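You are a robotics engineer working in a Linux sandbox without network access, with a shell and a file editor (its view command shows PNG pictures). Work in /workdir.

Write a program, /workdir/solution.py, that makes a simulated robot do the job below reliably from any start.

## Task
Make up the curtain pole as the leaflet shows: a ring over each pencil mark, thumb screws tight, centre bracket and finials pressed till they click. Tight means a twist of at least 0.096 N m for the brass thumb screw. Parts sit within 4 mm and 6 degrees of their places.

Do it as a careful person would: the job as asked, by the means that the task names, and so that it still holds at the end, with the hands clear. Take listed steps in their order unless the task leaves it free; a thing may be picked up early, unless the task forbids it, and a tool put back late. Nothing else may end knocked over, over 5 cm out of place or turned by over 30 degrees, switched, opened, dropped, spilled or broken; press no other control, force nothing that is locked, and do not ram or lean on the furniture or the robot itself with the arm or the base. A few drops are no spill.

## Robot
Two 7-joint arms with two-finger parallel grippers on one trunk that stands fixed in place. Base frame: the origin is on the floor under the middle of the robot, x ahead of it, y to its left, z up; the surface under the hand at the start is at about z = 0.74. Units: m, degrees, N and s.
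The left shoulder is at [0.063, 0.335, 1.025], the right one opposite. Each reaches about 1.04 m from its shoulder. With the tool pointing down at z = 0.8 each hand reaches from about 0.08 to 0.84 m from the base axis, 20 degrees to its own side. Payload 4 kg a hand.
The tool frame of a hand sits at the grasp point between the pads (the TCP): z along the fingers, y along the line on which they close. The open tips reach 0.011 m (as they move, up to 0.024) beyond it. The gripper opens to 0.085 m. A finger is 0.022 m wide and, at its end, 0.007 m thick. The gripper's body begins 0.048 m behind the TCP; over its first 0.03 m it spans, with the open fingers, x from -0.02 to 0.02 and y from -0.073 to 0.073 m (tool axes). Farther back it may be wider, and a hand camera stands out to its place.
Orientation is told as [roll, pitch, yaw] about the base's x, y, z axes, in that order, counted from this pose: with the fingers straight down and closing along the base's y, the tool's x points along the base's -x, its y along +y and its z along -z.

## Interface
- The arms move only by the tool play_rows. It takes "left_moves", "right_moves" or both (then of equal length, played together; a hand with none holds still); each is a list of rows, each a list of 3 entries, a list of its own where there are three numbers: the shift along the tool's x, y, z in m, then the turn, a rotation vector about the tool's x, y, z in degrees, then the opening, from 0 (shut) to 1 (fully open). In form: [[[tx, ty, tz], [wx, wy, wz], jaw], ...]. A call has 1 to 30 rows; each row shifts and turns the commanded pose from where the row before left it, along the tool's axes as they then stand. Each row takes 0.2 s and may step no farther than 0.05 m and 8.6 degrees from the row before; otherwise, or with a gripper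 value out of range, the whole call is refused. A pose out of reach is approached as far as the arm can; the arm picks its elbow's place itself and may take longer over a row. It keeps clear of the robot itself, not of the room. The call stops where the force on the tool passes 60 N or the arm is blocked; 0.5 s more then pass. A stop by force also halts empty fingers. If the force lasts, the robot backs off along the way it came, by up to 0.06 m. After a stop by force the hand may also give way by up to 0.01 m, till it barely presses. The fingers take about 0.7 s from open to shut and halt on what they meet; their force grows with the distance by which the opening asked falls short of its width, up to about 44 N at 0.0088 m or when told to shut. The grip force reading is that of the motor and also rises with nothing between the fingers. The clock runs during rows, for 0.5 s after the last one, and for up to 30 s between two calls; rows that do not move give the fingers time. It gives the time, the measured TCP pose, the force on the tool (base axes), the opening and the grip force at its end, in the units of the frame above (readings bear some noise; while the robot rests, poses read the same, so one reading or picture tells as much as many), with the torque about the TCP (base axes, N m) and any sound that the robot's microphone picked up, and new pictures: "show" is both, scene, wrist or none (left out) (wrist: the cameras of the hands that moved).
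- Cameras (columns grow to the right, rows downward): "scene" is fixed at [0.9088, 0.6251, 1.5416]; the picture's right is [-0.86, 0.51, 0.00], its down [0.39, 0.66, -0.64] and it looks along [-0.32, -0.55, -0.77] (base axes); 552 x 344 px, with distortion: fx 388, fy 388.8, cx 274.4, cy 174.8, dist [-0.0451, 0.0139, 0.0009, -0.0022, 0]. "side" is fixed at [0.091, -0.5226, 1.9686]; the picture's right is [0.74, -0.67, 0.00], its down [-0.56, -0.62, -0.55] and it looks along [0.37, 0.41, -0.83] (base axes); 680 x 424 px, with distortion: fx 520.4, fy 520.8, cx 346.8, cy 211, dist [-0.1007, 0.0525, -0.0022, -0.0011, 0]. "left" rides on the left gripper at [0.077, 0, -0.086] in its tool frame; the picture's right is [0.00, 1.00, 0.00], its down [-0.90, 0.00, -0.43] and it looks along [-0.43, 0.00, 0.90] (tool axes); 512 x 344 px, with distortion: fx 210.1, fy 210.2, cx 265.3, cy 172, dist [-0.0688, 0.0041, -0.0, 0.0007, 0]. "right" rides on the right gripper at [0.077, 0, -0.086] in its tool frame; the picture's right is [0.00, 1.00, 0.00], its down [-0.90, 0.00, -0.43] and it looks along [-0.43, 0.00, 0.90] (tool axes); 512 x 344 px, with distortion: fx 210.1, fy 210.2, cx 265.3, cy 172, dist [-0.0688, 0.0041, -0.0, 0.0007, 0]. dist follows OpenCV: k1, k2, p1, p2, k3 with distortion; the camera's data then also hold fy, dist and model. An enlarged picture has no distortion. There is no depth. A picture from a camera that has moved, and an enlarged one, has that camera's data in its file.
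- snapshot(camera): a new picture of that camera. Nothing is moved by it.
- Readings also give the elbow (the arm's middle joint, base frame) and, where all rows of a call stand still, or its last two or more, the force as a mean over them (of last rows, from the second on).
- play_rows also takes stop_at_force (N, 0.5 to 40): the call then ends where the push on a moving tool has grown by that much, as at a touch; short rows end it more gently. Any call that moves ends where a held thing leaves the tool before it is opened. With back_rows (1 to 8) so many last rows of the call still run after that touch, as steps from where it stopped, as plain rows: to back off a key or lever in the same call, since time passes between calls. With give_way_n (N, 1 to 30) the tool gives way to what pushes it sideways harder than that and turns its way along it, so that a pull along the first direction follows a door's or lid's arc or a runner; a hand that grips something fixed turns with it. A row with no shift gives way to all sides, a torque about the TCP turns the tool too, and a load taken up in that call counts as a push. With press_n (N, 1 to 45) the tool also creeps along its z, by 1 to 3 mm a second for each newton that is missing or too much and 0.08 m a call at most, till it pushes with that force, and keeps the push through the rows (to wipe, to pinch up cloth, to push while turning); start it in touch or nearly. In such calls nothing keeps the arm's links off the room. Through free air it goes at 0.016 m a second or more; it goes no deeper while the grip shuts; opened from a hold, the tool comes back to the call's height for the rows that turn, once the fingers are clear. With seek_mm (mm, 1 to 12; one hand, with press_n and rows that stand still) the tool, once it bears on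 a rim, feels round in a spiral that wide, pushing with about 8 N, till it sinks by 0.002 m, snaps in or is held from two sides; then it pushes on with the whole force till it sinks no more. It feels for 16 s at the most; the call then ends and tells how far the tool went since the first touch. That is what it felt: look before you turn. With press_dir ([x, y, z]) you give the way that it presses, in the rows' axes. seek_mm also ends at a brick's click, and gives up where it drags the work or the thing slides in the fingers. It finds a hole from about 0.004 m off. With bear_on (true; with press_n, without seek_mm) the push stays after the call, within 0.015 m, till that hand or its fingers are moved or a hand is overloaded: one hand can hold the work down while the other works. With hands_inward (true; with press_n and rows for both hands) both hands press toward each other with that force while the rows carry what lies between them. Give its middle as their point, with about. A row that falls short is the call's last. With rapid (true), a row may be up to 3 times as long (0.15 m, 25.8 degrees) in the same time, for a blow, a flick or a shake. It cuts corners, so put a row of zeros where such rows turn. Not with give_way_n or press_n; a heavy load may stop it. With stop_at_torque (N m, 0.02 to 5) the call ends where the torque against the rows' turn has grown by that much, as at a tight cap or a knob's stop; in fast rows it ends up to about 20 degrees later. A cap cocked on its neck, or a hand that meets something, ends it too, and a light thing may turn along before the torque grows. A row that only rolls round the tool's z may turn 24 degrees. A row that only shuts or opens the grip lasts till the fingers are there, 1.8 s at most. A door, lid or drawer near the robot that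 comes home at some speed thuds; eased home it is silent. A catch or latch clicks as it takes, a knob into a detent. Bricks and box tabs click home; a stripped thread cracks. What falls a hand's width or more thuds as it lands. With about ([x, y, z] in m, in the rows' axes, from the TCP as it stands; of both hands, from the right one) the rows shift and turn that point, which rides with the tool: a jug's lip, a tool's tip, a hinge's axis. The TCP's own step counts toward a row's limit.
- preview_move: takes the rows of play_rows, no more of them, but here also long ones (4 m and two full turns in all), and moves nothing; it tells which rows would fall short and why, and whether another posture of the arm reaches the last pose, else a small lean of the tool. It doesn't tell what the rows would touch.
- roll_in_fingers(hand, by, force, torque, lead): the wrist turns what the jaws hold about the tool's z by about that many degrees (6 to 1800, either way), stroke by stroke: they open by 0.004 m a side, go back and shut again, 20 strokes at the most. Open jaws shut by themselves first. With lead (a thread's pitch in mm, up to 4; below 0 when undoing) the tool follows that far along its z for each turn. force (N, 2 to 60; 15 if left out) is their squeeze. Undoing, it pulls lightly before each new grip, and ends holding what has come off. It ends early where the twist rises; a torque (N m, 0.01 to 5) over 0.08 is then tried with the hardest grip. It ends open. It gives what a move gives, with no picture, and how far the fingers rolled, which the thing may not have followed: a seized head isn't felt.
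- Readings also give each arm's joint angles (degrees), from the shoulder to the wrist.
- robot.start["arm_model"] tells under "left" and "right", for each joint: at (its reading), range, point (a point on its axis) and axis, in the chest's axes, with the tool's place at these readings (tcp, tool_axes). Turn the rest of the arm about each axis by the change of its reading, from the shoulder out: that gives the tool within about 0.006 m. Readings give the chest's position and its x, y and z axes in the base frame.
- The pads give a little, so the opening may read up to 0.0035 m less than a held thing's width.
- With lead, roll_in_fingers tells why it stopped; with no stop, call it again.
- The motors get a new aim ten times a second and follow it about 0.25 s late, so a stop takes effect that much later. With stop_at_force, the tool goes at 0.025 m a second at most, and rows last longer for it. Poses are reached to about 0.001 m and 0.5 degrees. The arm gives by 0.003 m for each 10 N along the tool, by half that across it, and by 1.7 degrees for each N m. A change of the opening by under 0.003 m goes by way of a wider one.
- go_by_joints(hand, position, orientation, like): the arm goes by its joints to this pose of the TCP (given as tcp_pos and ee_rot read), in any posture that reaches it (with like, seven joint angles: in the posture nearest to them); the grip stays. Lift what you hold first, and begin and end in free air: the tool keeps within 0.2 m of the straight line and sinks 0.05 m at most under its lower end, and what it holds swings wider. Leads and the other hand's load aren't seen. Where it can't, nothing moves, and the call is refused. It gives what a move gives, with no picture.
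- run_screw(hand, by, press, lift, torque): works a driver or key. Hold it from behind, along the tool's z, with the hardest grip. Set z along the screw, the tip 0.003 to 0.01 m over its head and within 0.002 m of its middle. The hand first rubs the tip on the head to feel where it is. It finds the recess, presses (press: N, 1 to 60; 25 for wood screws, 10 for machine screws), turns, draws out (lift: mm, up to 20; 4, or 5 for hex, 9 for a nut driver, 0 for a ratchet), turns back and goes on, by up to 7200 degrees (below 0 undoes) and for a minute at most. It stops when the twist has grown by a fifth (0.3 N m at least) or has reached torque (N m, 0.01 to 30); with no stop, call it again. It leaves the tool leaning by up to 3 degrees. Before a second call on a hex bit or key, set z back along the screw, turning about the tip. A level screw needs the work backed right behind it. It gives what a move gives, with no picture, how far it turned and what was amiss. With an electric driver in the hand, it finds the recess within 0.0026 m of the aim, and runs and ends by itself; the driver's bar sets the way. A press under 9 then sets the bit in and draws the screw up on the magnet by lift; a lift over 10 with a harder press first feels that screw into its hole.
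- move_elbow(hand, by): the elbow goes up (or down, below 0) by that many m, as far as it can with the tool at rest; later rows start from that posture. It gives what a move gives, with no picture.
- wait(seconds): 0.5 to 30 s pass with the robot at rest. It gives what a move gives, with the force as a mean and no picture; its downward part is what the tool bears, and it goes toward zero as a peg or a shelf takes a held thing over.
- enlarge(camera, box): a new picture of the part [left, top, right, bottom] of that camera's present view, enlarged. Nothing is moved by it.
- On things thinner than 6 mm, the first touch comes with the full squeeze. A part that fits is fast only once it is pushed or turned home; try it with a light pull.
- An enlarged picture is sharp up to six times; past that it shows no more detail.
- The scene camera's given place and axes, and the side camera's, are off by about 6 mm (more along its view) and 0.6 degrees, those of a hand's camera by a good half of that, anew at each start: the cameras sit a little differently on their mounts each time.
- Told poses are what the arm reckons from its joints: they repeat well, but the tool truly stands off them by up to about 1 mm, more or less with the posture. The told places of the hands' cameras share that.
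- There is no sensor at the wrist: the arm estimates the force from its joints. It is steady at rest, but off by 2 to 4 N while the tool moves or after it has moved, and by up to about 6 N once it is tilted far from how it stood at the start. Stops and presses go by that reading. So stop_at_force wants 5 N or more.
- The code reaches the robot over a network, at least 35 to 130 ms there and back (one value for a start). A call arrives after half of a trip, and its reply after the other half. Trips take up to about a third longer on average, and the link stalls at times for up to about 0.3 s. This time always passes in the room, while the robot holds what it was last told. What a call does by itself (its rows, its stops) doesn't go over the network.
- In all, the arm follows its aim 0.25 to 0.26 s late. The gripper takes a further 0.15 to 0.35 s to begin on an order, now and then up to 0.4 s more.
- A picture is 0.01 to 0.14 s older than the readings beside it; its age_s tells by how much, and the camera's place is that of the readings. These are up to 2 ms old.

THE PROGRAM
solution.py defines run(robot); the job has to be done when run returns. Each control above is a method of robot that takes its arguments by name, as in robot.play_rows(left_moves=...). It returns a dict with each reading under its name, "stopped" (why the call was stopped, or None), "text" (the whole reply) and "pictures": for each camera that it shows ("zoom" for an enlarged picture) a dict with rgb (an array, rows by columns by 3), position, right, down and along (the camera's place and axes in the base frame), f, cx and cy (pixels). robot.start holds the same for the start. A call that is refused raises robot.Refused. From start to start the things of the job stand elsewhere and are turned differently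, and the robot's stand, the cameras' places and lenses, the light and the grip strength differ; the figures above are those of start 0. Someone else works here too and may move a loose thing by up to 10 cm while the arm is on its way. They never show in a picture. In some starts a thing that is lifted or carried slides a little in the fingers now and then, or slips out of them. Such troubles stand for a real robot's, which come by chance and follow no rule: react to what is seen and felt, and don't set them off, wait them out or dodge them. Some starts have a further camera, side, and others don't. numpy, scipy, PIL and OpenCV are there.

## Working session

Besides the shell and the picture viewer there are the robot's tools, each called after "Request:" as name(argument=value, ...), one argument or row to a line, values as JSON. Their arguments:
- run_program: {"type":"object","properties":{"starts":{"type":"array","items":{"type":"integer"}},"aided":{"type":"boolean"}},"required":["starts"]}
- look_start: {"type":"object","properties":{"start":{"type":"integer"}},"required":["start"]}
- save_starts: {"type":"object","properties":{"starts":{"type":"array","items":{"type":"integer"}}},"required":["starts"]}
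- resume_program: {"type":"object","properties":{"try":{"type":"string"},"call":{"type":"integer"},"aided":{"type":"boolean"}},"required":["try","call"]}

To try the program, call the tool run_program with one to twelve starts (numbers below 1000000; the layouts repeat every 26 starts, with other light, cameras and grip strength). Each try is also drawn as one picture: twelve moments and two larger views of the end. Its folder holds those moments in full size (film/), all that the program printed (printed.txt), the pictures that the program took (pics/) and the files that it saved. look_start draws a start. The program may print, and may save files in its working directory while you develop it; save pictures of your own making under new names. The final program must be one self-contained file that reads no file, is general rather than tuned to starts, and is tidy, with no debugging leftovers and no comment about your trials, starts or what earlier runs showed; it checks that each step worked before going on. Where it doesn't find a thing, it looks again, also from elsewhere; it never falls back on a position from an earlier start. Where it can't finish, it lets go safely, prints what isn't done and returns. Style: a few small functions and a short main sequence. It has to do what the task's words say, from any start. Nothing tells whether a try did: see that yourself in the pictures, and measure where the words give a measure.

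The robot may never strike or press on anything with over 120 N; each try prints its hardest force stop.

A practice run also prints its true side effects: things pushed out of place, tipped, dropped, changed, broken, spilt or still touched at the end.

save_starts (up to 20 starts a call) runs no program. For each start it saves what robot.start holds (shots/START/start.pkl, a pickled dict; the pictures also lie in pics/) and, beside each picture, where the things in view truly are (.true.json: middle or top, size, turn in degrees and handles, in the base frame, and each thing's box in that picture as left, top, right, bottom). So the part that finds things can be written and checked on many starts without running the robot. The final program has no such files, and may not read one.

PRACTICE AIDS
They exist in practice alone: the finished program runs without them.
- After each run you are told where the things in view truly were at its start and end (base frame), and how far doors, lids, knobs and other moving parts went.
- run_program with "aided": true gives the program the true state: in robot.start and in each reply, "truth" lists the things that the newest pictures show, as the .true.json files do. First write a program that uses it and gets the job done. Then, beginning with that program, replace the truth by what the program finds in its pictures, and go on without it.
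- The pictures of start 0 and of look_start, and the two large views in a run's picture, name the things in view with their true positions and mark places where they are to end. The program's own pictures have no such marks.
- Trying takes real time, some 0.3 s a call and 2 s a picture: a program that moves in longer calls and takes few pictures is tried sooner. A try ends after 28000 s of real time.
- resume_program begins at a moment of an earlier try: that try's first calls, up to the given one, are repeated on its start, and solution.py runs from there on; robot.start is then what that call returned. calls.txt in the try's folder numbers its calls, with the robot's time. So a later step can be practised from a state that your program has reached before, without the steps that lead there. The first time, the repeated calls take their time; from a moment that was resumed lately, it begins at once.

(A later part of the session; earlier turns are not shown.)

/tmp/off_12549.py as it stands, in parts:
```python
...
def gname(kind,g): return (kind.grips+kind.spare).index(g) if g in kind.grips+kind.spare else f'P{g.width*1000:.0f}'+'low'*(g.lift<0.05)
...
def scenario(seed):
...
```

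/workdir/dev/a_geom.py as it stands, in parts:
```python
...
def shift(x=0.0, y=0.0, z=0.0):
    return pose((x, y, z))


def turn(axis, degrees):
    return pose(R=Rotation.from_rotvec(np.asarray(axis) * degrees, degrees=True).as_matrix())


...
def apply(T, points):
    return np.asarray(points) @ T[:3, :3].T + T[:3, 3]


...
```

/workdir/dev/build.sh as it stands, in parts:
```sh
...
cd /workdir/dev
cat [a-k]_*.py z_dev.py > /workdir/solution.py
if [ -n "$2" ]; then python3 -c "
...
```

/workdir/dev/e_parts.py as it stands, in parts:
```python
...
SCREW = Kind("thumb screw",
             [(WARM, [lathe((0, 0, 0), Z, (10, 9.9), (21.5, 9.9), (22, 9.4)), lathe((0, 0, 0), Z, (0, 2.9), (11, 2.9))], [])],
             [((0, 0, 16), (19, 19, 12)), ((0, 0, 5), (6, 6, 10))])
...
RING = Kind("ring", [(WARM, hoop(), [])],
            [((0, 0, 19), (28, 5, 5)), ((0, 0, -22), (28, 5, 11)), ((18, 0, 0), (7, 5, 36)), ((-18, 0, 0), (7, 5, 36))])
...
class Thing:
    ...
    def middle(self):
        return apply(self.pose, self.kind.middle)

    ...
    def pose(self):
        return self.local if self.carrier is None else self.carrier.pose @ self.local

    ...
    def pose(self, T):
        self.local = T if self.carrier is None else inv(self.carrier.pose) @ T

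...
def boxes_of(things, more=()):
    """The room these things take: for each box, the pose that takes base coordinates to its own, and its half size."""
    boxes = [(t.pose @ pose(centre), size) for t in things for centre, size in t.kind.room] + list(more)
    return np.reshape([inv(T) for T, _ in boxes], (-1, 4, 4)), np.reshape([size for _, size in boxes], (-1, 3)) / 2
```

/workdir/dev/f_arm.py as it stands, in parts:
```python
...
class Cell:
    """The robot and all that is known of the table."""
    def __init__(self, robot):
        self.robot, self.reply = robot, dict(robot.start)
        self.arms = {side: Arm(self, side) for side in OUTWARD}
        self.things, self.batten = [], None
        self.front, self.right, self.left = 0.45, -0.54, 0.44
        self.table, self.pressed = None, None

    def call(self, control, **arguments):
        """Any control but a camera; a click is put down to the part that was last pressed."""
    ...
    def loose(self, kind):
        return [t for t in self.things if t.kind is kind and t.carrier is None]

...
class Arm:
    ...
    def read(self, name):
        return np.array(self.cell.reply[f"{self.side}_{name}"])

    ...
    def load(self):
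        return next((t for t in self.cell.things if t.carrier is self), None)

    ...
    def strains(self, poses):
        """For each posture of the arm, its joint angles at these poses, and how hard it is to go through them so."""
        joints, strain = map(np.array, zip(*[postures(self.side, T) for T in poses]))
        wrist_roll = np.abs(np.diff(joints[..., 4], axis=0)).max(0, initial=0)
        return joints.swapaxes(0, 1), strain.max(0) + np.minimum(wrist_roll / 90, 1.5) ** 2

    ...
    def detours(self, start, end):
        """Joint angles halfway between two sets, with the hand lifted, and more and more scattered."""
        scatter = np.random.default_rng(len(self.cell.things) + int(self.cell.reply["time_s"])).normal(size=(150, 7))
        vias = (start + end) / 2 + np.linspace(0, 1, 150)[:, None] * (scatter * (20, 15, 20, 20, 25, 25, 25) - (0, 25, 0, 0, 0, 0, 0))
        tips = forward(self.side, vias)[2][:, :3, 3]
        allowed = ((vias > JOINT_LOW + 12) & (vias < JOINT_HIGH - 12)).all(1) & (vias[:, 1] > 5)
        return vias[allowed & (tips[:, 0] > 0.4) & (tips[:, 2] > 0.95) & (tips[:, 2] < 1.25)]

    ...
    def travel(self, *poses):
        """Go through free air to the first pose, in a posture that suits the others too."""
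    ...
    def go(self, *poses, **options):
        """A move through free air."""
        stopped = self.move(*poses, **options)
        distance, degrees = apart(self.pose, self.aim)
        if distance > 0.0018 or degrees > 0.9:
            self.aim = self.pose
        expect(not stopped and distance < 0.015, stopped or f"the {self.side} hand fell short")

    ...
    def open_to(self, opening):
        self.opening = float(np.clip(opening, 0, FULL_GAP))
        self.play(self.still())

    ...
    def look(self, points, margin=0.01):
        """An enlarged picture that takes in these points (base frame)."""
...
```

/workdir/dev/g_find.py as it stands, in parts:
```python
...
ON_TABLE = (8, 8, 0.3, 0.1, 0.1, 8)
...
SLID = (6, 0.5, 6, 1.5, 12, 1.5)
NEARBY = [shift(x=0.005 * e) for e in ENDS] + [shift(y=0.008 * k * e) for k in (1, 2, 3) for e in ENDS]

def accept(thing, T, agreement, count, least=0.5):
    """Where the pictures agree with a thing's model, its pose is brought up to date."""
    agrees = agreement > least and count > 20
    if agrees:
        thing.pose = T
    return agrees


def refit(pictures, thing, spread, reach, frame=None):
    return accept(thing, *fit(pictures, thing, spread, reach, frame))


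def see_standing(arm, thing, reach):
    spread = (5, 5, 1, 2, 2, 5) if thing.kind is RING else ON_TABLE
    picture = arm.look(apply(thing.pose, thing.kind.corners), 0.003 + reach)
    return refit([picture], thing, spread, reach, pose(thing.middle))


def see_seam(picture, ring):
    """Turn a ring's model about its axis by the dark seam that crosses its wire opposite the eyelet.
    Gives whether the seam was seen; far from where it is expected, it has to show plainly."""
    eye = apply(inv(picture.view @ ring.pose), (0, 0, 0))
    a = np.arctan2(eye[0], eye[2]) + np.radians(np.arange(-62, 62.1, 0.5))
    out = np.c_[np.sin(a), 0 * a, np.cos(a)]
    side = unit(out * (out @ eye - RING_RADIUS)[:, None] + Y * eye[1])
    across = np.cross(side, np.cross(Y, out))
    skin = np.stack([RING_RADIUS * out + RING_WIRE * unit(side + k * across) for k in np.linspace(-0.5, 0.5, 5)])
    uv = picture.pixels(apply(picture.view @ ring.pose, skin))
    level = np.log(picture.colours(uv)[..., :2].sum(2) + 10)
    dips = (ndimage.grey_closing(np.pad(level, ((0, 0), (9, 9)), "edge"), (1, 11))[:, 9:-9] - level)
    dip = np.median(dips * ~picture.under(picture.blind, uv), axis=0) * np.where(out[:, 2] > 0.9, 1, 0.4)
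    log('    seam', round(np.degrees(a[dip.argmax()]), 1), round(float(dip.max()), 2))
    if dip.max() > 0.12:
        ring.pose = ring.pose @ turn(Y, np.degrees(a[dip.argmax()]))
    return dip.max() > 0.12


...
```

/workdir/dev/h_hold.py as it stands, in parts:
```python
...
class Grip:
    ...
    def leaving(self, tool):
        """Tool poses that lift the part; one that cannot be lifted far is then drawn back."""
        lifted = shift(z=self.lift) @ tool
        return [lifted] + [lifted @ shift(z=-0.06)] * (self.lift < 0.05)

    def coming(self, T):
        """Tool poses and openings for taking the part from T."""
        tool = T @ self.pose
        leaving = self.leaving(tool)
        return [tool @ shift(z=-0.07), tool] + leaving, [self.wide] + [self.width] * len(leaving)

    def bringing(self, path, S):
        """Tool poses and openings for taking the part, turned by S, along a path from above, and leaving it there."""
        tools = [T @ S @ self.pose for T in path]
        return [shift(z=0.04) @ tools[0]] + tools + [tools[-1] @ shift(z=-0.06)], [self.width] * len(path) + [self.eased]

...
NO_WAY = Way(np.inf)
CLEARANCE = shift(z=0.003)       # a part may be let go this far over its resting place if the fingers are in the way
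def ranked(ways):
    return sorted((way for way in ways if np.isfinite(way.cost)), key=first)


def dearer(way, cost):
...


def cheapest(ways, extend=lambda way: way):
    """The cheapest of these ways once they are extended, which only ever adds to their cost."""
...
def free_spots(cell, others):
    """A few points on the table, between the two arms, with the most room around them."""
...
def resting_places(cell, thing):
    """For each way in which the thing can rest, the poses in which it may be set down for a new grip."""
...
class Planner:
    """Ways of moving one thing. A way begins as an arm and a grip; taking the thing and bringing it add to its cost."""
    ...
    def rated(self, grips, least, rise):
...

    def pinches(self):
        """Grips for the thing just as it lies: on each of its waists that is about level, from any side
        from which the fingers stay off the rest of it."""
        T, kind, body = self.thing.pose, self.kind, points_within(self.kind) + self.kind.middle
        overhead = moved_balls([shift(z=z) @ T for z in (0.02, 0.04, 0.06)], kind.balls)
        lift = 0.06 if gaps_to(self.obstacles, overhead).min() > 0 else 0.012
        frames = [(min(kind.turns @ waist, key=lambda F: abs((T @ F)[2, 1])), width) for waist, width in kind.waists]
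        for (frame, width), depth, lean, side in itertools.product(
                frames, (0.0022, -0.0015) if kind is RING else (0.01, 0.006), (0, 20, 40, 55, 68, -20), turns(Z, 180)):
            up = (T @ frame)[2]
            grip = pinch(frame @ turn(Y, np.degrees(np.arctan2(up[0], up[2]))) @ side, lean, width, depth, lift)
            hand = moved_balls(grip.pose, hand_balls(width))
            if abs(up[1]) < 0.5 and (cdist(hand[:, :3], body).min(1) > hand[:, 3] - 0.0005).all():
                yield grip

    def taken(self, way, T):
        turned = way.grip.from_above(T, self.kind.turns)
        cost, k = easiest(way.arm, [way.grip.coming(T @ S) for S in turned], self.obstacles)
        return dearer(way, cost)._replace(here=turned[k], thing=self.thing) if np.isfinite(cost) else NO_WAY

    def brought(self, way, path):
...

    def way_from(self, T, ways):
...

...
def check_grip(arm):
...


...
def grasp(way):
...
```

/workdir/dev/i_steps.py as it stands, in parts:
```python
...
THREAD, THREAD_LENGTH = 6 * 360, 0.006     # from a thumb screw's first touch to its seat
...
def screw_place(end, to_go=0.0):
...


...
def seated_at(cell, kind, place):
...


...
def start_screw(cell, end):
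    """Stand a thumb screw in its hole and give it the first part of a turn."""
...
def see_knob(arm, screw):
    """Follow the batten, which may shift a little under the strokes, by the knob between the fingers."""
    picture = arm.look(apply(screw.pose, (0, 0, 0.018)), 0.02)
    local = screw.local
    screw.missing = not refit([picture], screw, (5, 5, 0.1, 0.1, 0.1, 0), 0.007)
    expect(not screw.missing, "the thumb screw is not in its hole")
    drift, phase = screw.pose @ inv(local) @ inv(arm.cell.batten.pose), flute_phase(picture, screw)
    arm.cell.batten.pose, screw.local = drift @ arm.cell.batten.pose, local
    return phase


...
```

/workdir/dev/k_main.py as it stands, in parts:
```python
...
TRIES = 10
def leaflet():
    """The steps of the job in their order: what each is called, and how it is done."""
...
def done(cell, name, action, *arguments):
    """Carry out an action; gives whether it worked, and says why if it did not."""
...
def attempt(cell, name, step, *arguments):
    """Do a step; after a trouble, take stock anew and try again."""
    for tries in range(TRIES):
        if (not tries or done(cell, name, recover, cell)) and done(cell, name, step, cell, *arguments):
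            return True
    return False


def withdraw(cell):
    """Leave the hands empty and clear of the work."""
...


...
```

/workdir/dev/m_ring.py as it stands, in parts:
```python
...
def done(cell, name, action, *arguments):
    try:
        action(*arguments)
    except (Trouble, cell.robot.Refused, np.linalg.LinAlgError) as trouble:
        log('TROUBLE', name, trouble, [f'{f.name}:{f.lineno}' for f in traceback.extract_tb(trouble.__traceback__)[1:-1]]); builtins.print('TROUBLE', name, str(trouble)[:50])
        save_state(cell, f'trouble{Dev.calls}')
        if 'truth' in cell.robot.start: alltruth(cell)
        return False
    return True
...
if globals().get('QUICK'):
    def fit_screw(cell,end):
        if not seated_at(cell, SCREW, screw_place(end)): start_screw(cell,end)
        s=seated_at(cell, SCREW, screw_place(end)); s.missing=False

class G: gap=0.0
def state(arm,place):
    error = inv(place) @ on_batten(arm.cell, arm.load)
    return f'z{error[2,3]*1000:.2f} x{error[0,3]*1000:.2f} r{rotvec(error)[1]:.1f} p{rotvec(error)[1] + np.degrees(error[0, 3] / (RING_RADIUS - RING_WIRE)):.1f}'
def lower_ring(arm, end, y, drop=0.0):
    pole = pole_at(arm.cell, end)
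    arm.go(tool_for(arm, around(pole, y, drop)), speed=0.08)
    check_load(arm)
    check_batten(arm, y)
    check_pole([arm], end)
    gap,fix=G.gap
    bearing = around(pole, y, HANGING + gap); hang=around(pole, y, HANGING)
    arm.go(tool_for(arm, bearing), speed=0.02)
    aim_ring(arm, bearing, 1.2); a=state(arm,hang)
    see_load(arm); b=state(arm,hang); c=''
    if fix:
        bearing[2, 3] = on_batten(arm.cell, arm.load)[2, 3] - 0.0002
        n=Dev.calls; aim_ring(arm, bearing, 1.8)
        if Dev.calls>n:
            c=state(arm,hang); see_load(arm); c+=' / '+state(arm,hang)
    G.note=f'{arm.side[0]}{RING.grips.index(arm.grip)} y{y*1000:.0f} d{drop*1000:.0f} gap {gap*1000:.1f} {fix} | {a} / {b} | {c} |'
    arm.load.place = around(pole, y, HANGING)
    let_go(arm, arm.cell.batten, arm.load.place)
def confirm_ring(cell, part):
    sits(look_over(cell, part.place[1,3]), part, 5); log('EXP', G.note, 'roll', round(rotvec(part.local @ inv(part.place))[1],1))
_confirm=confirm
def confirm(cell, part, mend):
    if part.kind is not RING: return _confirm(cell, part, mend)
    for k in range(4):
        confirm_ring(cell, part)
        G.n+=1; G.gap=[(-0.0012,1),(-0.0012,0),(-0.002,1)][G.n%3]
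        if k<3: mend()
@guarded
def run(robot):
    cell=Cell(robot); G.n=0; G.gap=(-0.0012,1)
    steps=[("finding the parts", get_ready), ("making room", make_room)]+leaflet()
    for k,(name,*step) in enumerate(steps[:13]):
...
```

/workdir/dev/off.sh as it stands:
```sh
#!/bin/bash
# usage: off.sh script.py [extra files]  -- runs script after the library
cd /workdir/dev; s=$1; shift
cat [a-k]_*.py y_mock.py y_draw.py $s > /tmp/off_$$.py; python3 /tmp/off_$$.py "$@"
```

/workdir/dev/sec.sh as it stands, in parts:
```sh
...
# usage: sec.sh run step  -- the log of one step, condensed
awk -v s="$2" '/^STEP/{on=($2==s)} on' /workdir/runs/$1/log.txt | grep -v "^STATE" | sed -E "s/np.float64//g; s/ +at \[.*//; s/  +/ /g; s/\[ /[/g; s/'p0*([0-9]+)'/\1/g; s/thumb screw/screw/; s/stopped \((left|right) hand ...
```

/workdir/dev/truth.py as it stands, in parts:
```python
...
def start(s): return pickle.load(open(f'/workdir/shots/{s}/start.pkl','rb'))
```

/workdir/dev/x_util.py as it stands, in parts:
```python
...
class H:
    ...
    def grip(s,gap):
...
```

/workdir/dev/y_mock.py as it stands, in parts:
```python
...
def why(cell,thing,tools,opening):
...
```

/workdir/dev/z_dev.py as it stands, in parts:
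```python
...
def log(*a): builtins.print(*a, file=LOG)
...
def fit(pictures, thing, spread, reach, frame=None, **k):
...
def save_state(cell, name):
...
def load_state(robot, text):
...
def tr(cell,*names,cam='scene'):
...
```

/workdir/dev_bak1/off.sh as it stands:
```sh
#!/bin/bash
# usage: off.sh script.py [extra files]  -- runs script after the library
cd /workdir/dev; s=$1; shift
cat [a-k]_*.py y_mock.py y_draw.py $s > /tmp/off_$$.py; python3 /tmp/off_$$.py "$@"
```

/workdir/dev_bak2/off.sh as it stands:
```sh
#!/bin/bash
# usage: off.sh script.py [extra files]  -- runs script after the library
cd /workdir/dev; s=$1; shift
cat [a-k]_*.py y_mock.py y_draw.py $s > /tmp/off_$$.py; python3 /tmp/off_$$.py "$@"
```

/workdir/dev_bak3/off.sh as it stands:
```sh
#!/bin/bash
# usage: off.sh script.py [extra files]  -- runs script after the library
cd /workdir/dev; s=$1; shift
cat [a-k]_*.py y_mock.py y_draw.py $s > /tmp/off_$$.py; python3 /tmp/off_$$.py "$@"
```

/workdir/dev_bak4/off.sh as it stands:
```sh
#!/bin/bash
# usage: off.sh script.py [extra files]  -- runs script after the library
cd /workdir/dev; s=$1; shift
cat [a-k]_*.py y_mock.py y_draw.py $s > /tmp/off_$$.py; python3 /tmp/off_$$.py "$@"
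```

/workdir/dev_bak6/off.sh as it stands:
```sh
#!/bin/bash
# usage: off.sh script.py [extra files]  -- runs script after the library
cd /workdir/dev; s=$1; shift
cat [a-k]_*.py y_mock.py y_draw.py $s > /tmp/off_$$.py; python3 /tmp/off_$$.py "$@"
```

```bash
cd /workdir/dev; python3 - <<'E'
s=open('y_mc.txt').read()
open('/tmp/d.txt','w').write(s[:s.index("if __name__")]+'''
for seed in (250,253,319,279):
    c,n,k,t=scenario(seed); p=Planner(c,t); B=c.batten.pose
    if t.kind is SCREW: r=screw_place(-1,THREAD); path=[B@T for T in (shift(z=0.009)@r,r,r@turn(Z,-20),r@turn(Z,-40))]
    else: path=[B@shift(z=0.046),B@shift(z=0.024)]
    mk=p.rated(p.pinches(),6,0.02)
    ends=ranked(p.brought(w,path) for w in p.usual); st=ranked(p.taken(w,t.pose) for w in p.every+mk); pl=resting_places(c,t)
    print(seed,n,t.middle,t.pose[:3,2],'ends',[(w.arm.side[0],gname(t.kind,w.grip),round(w.cost)) for w in ends],'starts',len(st),[(w.arm.side[0],gname(t.kind,w.grip),round(w.cost)) for w in st][:8])
    print('  places',[len(x) for x in pl],[sum(np.isfinite(p.way_from(T,ends).cost) for T in x) for x in pl],[sum(np.isfinite(cheapest(st,lambda w:p.brought(w,[CLEARANCE@T])).cost) for T in x) for x in pl],np.round(free_spots(c,boxes_of([o for o in c.things if o is not t])),2).tolist())
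    if not st:
        for w in mk[0::2][:40]:
            tools=w.grip.coming(t.pose)[0]; print('    ',w.grip.width,tools[1][:3,2],why(c,t,tools,w.grip.wide)[:2],round(w.arm.strains(tools)[1].min(),1))
''')
E
OMP_NUM_THREADS=1 ./off.sh /tmp/d.txt | sed 's/np.float64//g; s/np.int64//g' | cut -c1-260 | head -70
```

```text
250 10 [0.6395 0.3213 0.751 ] [-0.  0. -1.] ends [('r', 0, 0), ('r', 1, 1), ('r', 2, 1), ('l', 1, 1), ('r', 4, 5), ('l', 0, 5), ('l', 4, 8)] starts 0 []
  places [0, 3, 36, 3] [0, (3), (15), (0)] [0, (0), (0), (0)] [[0.56, 0.0], [0.72, 0.06], [0.56, -0.12], [0.62, -0.22], [0.72, 0.18]]
     0.02 [-0. -0. -1.] [('table', (-2.4)), ('ring rack', (10.4))] 0.0
     0.02 [ 0.  0. -1.] [('table', (-2.4)), ('ring rack', (10.4))] 0.0
     0.02 [ 0.063  -0.3362 -0.9397] [('table', (-2.3)), ('ring rack', (11.8))] 0.0
     0.02 [-0.063   0.3362 -0.9397] [('table', (-2.3)), ('ring rack', (1.4))] 0.1
     0.02 [ 0.1183 -0.6318 -0.766 ] [('left', (-37.8)), ('table', (-2.4))] 0.0
     0.02 [-0.1183  0.6318 -0.766 ] [('ring rack', (-8.7)), ('ring', (-8.6))] 0.3
     0.02 [ 0.1508 -0.8052 -0.5736] [('left', (-104.8)), ('table', (-2.6))] 0.1
     0.02 [-0.1508  0.8052 -0.5736] [('ring', (-13.8)), ('ring rack', (-11.9))] 3.7
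     0.02 [ 0.1707 -0.9113 -0.3746] [('left', (-145.8)), ('table', (-2.8))] 0.3
     0.02 [-0.1707  0.9113 -0.3746] [('ring rack', (-19.8)), ('ring', (-13.9))] inf
     0.02 [-0.063   0.3362 -0.9397] [('table', (-2.3)), ('ring rack', (1.4))] 0.0
     0.02 [ 0.063  -0.3362 -0.9397] [('table', (-2.3)), ('ring rack', (11.8))] 0.0
     0.02 [-0. -0. -1.] [('table', (1.6)), ('ring rack', (12.9))] 0.0
     0.02 [ 0.  0. -1.] [('table', (1.6)), ('ring rack', (12.9))] 0.0
     0.02 [ 0.063  -0.3362 -0.9397] [('table', (1.7)), ('ring rack', (10.0))] 0.0
     0.02 [-0.063   0.3362 -0.9397] [('table', (1.7)), ('ring rack', (5.7))] 0.1
     0.02 [ 0.1183 -0.6318 -0.766 ] [('left', (-37.5)), ('table', (1.6))] 0.0
     0.02 [-0.1183  0.6318 -0.766 ] [('ring', (-8.3)), ('ring', (-8.2))] 0.3
     0.02 [ 0.1508 -0.8052 -0.5736] [('left', (-105.5)), ('table', (1.4))] 0.1
     0.02 [-0.1508  0.8052 -0.5736] [('ring', (-13.5)), ('ring', (-8.8))] 3.8
     0.02 [ 0.1707 -0.9113 -0.3746] [('left', (-147.5)), ('table', (1.2))] 0.3
     0.02 [-0.1707  0.9113 -0.3746] [('ring rack', (-16.3)), ('ring', (-13.3))] inf
     0.02 [-0.063   0.3362 -0.9397] [('table', (1.7)), ('ring rack', (5.7))] 0.0
     0.02 [ 0.063  -0.3362 -0.9397] [('table', (1.7)), ('ring rack', (10.0))] 0.0
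253 13 [0.7528 0.362  0.751 ] [ 0. -0. -1.] ends [('r', 0, 0), ('r', 1, 1), ('r', 2, 1), ('l', 1, 3), ('r', 4, 4), ('l', 4, 8)] starts 0 []
  places [0, 5, 60, 5] [0, (5), (22), (0)] [0, (0), (0), (0)] [[0.64, 0.0], [0.62, -0.2], [0.78, 0.14], [0.78, -0.02], [0.78, 0.24]]
     0.02 [ 0.  0. -1.] [('table', (-2.4)), ('ring', (27.3))] 1.6
     0.02 [-0. -0. -1.] [('table', (-2.4)), ('ring', (27.3))] 0.3
     0.02 [-0.3185  0.1245 -0.9397] [('table', (-2.3)), ('ring rack', (29.9))] inf
     0.02 [ 0.3185 -0.1245 -0.9397] [('table', (-2.3)), ('ring', (11.7))] 0.0
     0.02 [-0.5987  0.234  -0.766 ] [('table', (-2.4)), ('rear', (22.9))] inf
     0.02 [ 0.5987 -0.234  -0.766 ] [('table', (-2.4)), ('ring', (4.4))] 0.2
     0.02 [-0.7629  0.2982 -0.5736] [('rear', (-44.5)), ('table', (-2.6))] inf
     0.02 [ 0.7629 -0.2982 -0.5736] [('ring rack', (-3.0)), ('table', (-2.6))] 1.3
     0.02 [-0.8636  0.3375 -0.3746] [('rear', (-59.0)), ('table', (-2.8))] inf
     0.02 [ 0.8636 -0.3375 -0.3746] [('ring rack', (-6.4)), ('table', (-2.8))] 1.7
     0.02 [ 0.3185 -0.1245 -0.9397] [('table', (-2.3)), ('ring', (11.7))] 0.4
     0.02 [-0.3185  0.1245 -0.9397] [('table', (-2.3)), ('ring rack', (29.9))] inf
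     0.02 [ 0.  0. -1.] [('table', (1.6)), ('ring', (28.2))] 1.6
     0.02 [-0. -0. -1.] [('table', (1.6)), ('ring', (28.2))] 0.3
     0.02 [-0.3185  0.1245 -0.9397] [('table', (1.7)), ('ring rack', (28.9))] inf
     0.02 [ 0.3185 -0.1245 -0.9397] [('table', (1.7)), ('ring', (14.5))] 0.0
     0.02 [-0.5987  0.234  -0.766 ] [('table', (1.6)), ('rear', (24.2))] inf
     0.02 [ 0.5987 -0.234  -0.766 ] [('table', (1.6)), ('ring', (5.5))] 0.2
     0.02 [-0.7629  0.2982 -0.5736] [('rear', (-44.8)), ('table', (1.4))] inf
     0.02 [ 0.7629 -0.2982 -0.5736] [('ring rack', (-0.2)), ('table', (1.4))] 1.3
     0.02 [-0.8636  0.3375 -0.3746] [('rear', (-59.6)), ('table', (1.2))] inf
     0.02 [ 0.8636 -0.3375 -0.3746] [('ring rack', (-5.1)), ('table', (1.2))] 1.7
     0.02 [ 0.3185 -0.1245 -0.9397] [('table', (1.7)), ('ring', (14.5))] 0.4
     0.02 [-0.3185  0.1245 -0.9397] [('table', (1.7)), ('ring rack', (28.9))] inf
319 23 [0.7516 0.0927 0.751 ] [-0. -0. -1.] ends [('l', 0, 0), ('r', 0, 0), ('r', 1, 1), ('r', 2, 1), ('l', 1, 1), ('r', 4, 5), ('l', 4, 7)] starts 0 []
  places [0, 2, 24, 2] [0, (2), (11), (0)] [0, (0), (0), (0)] [[0.62, -0.1], [0.56, 0.1], [0.56, 0.0], [0.56, -0.18], [0.72, 0.18]]
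     0.02 [ 0. -0. -1.] [('table', (-2.4)), ('half pole', (2.5))] inf
     0.02 [-0.  0. -1.] [('table', (-2.4)), ('pole cradle', (21.3))] inf
     0.02 [ 0.3369  0.0589 -0.9397] [('table', (-2.3)), ('pole cradle', (16.8))] 0.0
     0.02 [-0.3369 -0.0589 -0.9397] [('table', (-2.3)), ('half pole', (15.0))] inf
     0.02 [ 0.6332  0.1108 -0.766 ] [('table', (-2.4)), ('pole cradle', (10.0))] 0.0
     0.02 [-0.6332 -0.1108 -0.766 ] [('rear', (-42.1)), ('half pole', (-26.5))] inf
     0.02 [ 0.8069  0.1412 -0.5736] [('table', (-2.6)), ('pole cradle', (2.9))] 0.5
     0.02 [-0.8069 -0.1412 -0.5736] [('rear', (-126.1)), ('half pole', (-41.8))] inf
     0.02 [ 0.9133  0.1598 -0.3746] [('pole cradle', (-9.1)), ('table', (-2.8))] 1.1
     0.02 [-0.9133 -0.1598 -0.3746] [('rear', (-185.6)), ('half pole', (-27.2))] inf
     0.02 [-0.3369 -0.0589 -0.9397] [('half pole', (-13.0)), ('half pole', (-9.0))] inf
     0.02 [ 0.3369  0.0589 -0.9397] [('table', (-2.3)), ('pole cradle', (16.8))] 0.1
     0.02 [ 0. -0. -1.] [('table', (1.6)), ('half pole', (6.4))] inf
     0.02 [-0.  0. -1.] [('table', (1.6)), ('pole cradle', (21.3))] inf
     0.02 [ 0.3369  0.0589 -0.9397] [('table', (1.7)), ('pole cradle', (20.0))] 0.0
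     0.02 [-0.3369 -0.0589 -0.9397] [('table', (1.7)), ('pole cradle', (16.8))] inf
```

```bash
cd /workdir/dev; python3 - <<'E'
s=open('h_hold.py').read()
s=s.replace("else (0.01, 0.006), (0, 20","else (0.01, 0.005), (0, 20")
s=s.replace("""        return dearer(way, cost)._replace(here=turned[k], thing=self.thing) if""","""        cost += self.cell.variety * self.cell.chance.random()
        return dearer(way, cost)._replace(here=turned[k], thing=self.thing) if""")
open('h_hold.py','w').write(s)
s=open('f_arm.py').read()
s=s.replace("""        self.table, self.pressed = None, None
""","""        self.table, self.pressed = None, None
        self.chance, self.variety = np.random.default_rng(0), 0.0      # so that a try that failed is not just repeated
""")
s=s.replace("""np.random.default_rng(len(self.cell.things) + int(self.cell.reply["time_s"])).normal(size=(150, 7))""","self.cell.chance.normal(size=(150, 7))")
open('f_arm.py','w').write(s)
s=open('k_main.py').read()
s=s.replace("""    for tries in range(TRIES):
""","""    for tries in range(TRIES):
        cell.variety = 2.0 * max(tries - 1, 0)
""")
open('k_main.py','w').write(s)
s=open('g_find.py').read()
old=s[s.index("def refit("):s.index("def see_seam")]
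new='''def see_standing(arm, thing, reach):
    """Look at a loose thing; gives False if it is seen not to be where it was believed."""
    spread = (5, 5, 1, 2, 2, 5) if thing.kind is RING else ON_TABLE
    picture = arm.look(apply(thing.pose, thing.kind.corners), 0.003 + reach)
    T, agreement, count = fit([picture], thing, spread, reach, pose(thing.middle))
    return accept(thing, T, agreement, count) or count <= FEW


'''
s=s.replace(old,new).replace("count > 20","count > FEW").replace("NEARBY = [","FEW = 20         # so many points of an outline are too few to judge by\nNEARBY = [")
open('g_find.py','w').write(s)
s=open('i_steps.py').read()
s=s.replace("not refit([picture], screw, (5, 5, 0.1, 0.1, 0.1, 0), 0.007)","not accept(screw, *fit([picture], screw, (5, 5, 0.1, 0.1, 0.1, 0), 0.007))")
open('i_steps.py','w').write(s)
for f in ('y_seq.txt','y_head.txt'):
    s=open(f).read().replace("def refit(*a,**k): return True","def see_standing(*a,**k): return True"); open(f,'w').write(s)
open('m_slip.py','w').write('''QUICK=1
def fit_screw(cell,end):
    if not seated_at(cell, SCREW, screw_place(end)): start_screw(cell,end)
    s=seated_at(cell, SCREW, screw_place(end)); s.missing=False
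def maybe_drop(arm,moment,lane_path):
    cell=arm.cell
    if cell.drops.get(cell.step)==moment:
        del cell.drops[cell.step]; log('FORCED DROP',arm.load.kind.name,moment,np.round(arm.load.middle,3))
        arm.open_to(arm.grip.width+0.004); cell.call('wait',seconds=1); arm.open_to(0)
def carry(way):
    arm, lane = way.arm, way.grip.bringing(way.path, way.there)[0]
    grasp(way)
    arm.go(*way.grip.leaving(arm.aim), speed=0.08)
    maybe_drop(arm,0,lane)
    check_grip(arm)
    arm.travel(*lane)
    maybe_drop(arm,1,lane)
    check_grip(arm)
    arm.lane = lane[:-1]
_plan2=plan
def plan(cell,kind,path,arms):
    L=cell.loose(kind)
    if kind.name in cell.drags and len(L)==1 and L[0].middle[2]<0.758 and (kind is not SCREW or abs(L[0].pose[2,2])<0.5):
        cell.drags.remove(kind.name); log('FORCED DRAG',kind.name,np.round(L[0].middle,3)); return NO_WAY
    return _plan2(cell,kind,path,arms)
@guarded
def run(robot):
    cell=load_state(robot,STATE) if 'STATE' in globals() else Cell(robot)
    if 'STATE' not in globals():
        r=np.random.default_rng(int(abs(robot.start['left_tcp_pos'][1])*1e4))
        ks=[r.integers(3,5),r.integers(5,7),*r.choice(range(7,13),2,replace=False),r.integers(13,15),r.integers(15,17)]+[2]*r.integers(2)
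        cell.drops={int(k):int(r.integers(2)) for k in ks}; cell.drags=['ring',str(r.choice(['half pole','thumb screw','end bracket','finial']))]; log('SCHEDULE',cell.drops,cell.drags)
    if getattr(cell,'troubled',0): done(cell,'resume',recover,cell)
    steps=[("finding the parts", get_ready), ("making room", make_room)]+leaflet()
    for k,(name,*step) in enumerate(steps):
        if k<getattr(cell,'step',0): continue
        log('STEP',k,name); cell.step=k; cell.troubled=0; save_state(cell,f'{k}'); cell.troubled=1
        if not attempt(cell,name,*step): builtins.print('NOT DONE',name); break
        if k<17: tr(cell,'')
    log('STEP',99,'withdraw'); withdraw(cell); tr(cell,'')
''')
s=open('z_dev.py').read()
s=s.replace("builtins.print('TROUBLE', name, str(trouble)[:50])","builtins.print('T', name[-14:], str(trouble)[:24])")
open('z_dev.py','w').write(s)
E
grep -n "refit" [a-k]_*.py; cat y_head.txt y_mc_body.txt > y_mc.txt; OMP_NUM_THREADS=1 timeout 570 ./off.sh y_mc.txt 250,253,319,5,6,7 2>&1 | cut -c1-290;  OMP_NUM_THREADS=1 ./off.sh y_seq.txt 0 5 8 9 | cut -c1-300; ./build.sh m_slip.py
```

```text
[(('end bracket', True), 1), (('ring', True), 2), (('thumb screw', True), 3)]
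time [4.8803 8.7762 9.3906]
0 14s [down end l9] ceR1:1 haL1:1 <-24 20> haR2:1 <24 20> thR0:0 thR0:0 riL4:3 riL4:3 riL4:3 riL3:8 riL3:8 riL3:9 enL1:9 enR7:11 fiL2:1 <-24 20> fiR0:0 <23 50>
5 13s ceR0:0 haL1:1 <-24 20> haR1:1 <24 20> thL0:0 thL3:21>[0.62 0.08] [down thu l3] thR0:0 riL4:3 riL4:2 riL4:3 riR3:3 riR3:3 riR0:6 enL1:3 enR2:10 fiL1:1 <-24 20> fiR2:1 <23 50>
8 11s ceR0:0 haL1:1 <-24 20> haR1:1 <24 20> thL0:1 thL5:33>[0.71 0.13] [down thu l5] thR4:7 riL4:2 riL4:3 riL4:3 riR3:3 riR3:3 riR2:5 enL0:5 enR0:6 fiL2:1 <-24 20> fiR1:1 <23 50>
9 8s noroute:worker/one/park ceR0:0 haL1:1 <-24 20> haR1:1 <24 20> thR0:0 thL0:0 riL3:3 riL3:3 riL4:3 riR3:3 riR2:5 riR0:5 enL0:5 enR1:5 fiL2:1 <-24 20> fiR0:0 <23 50>
```

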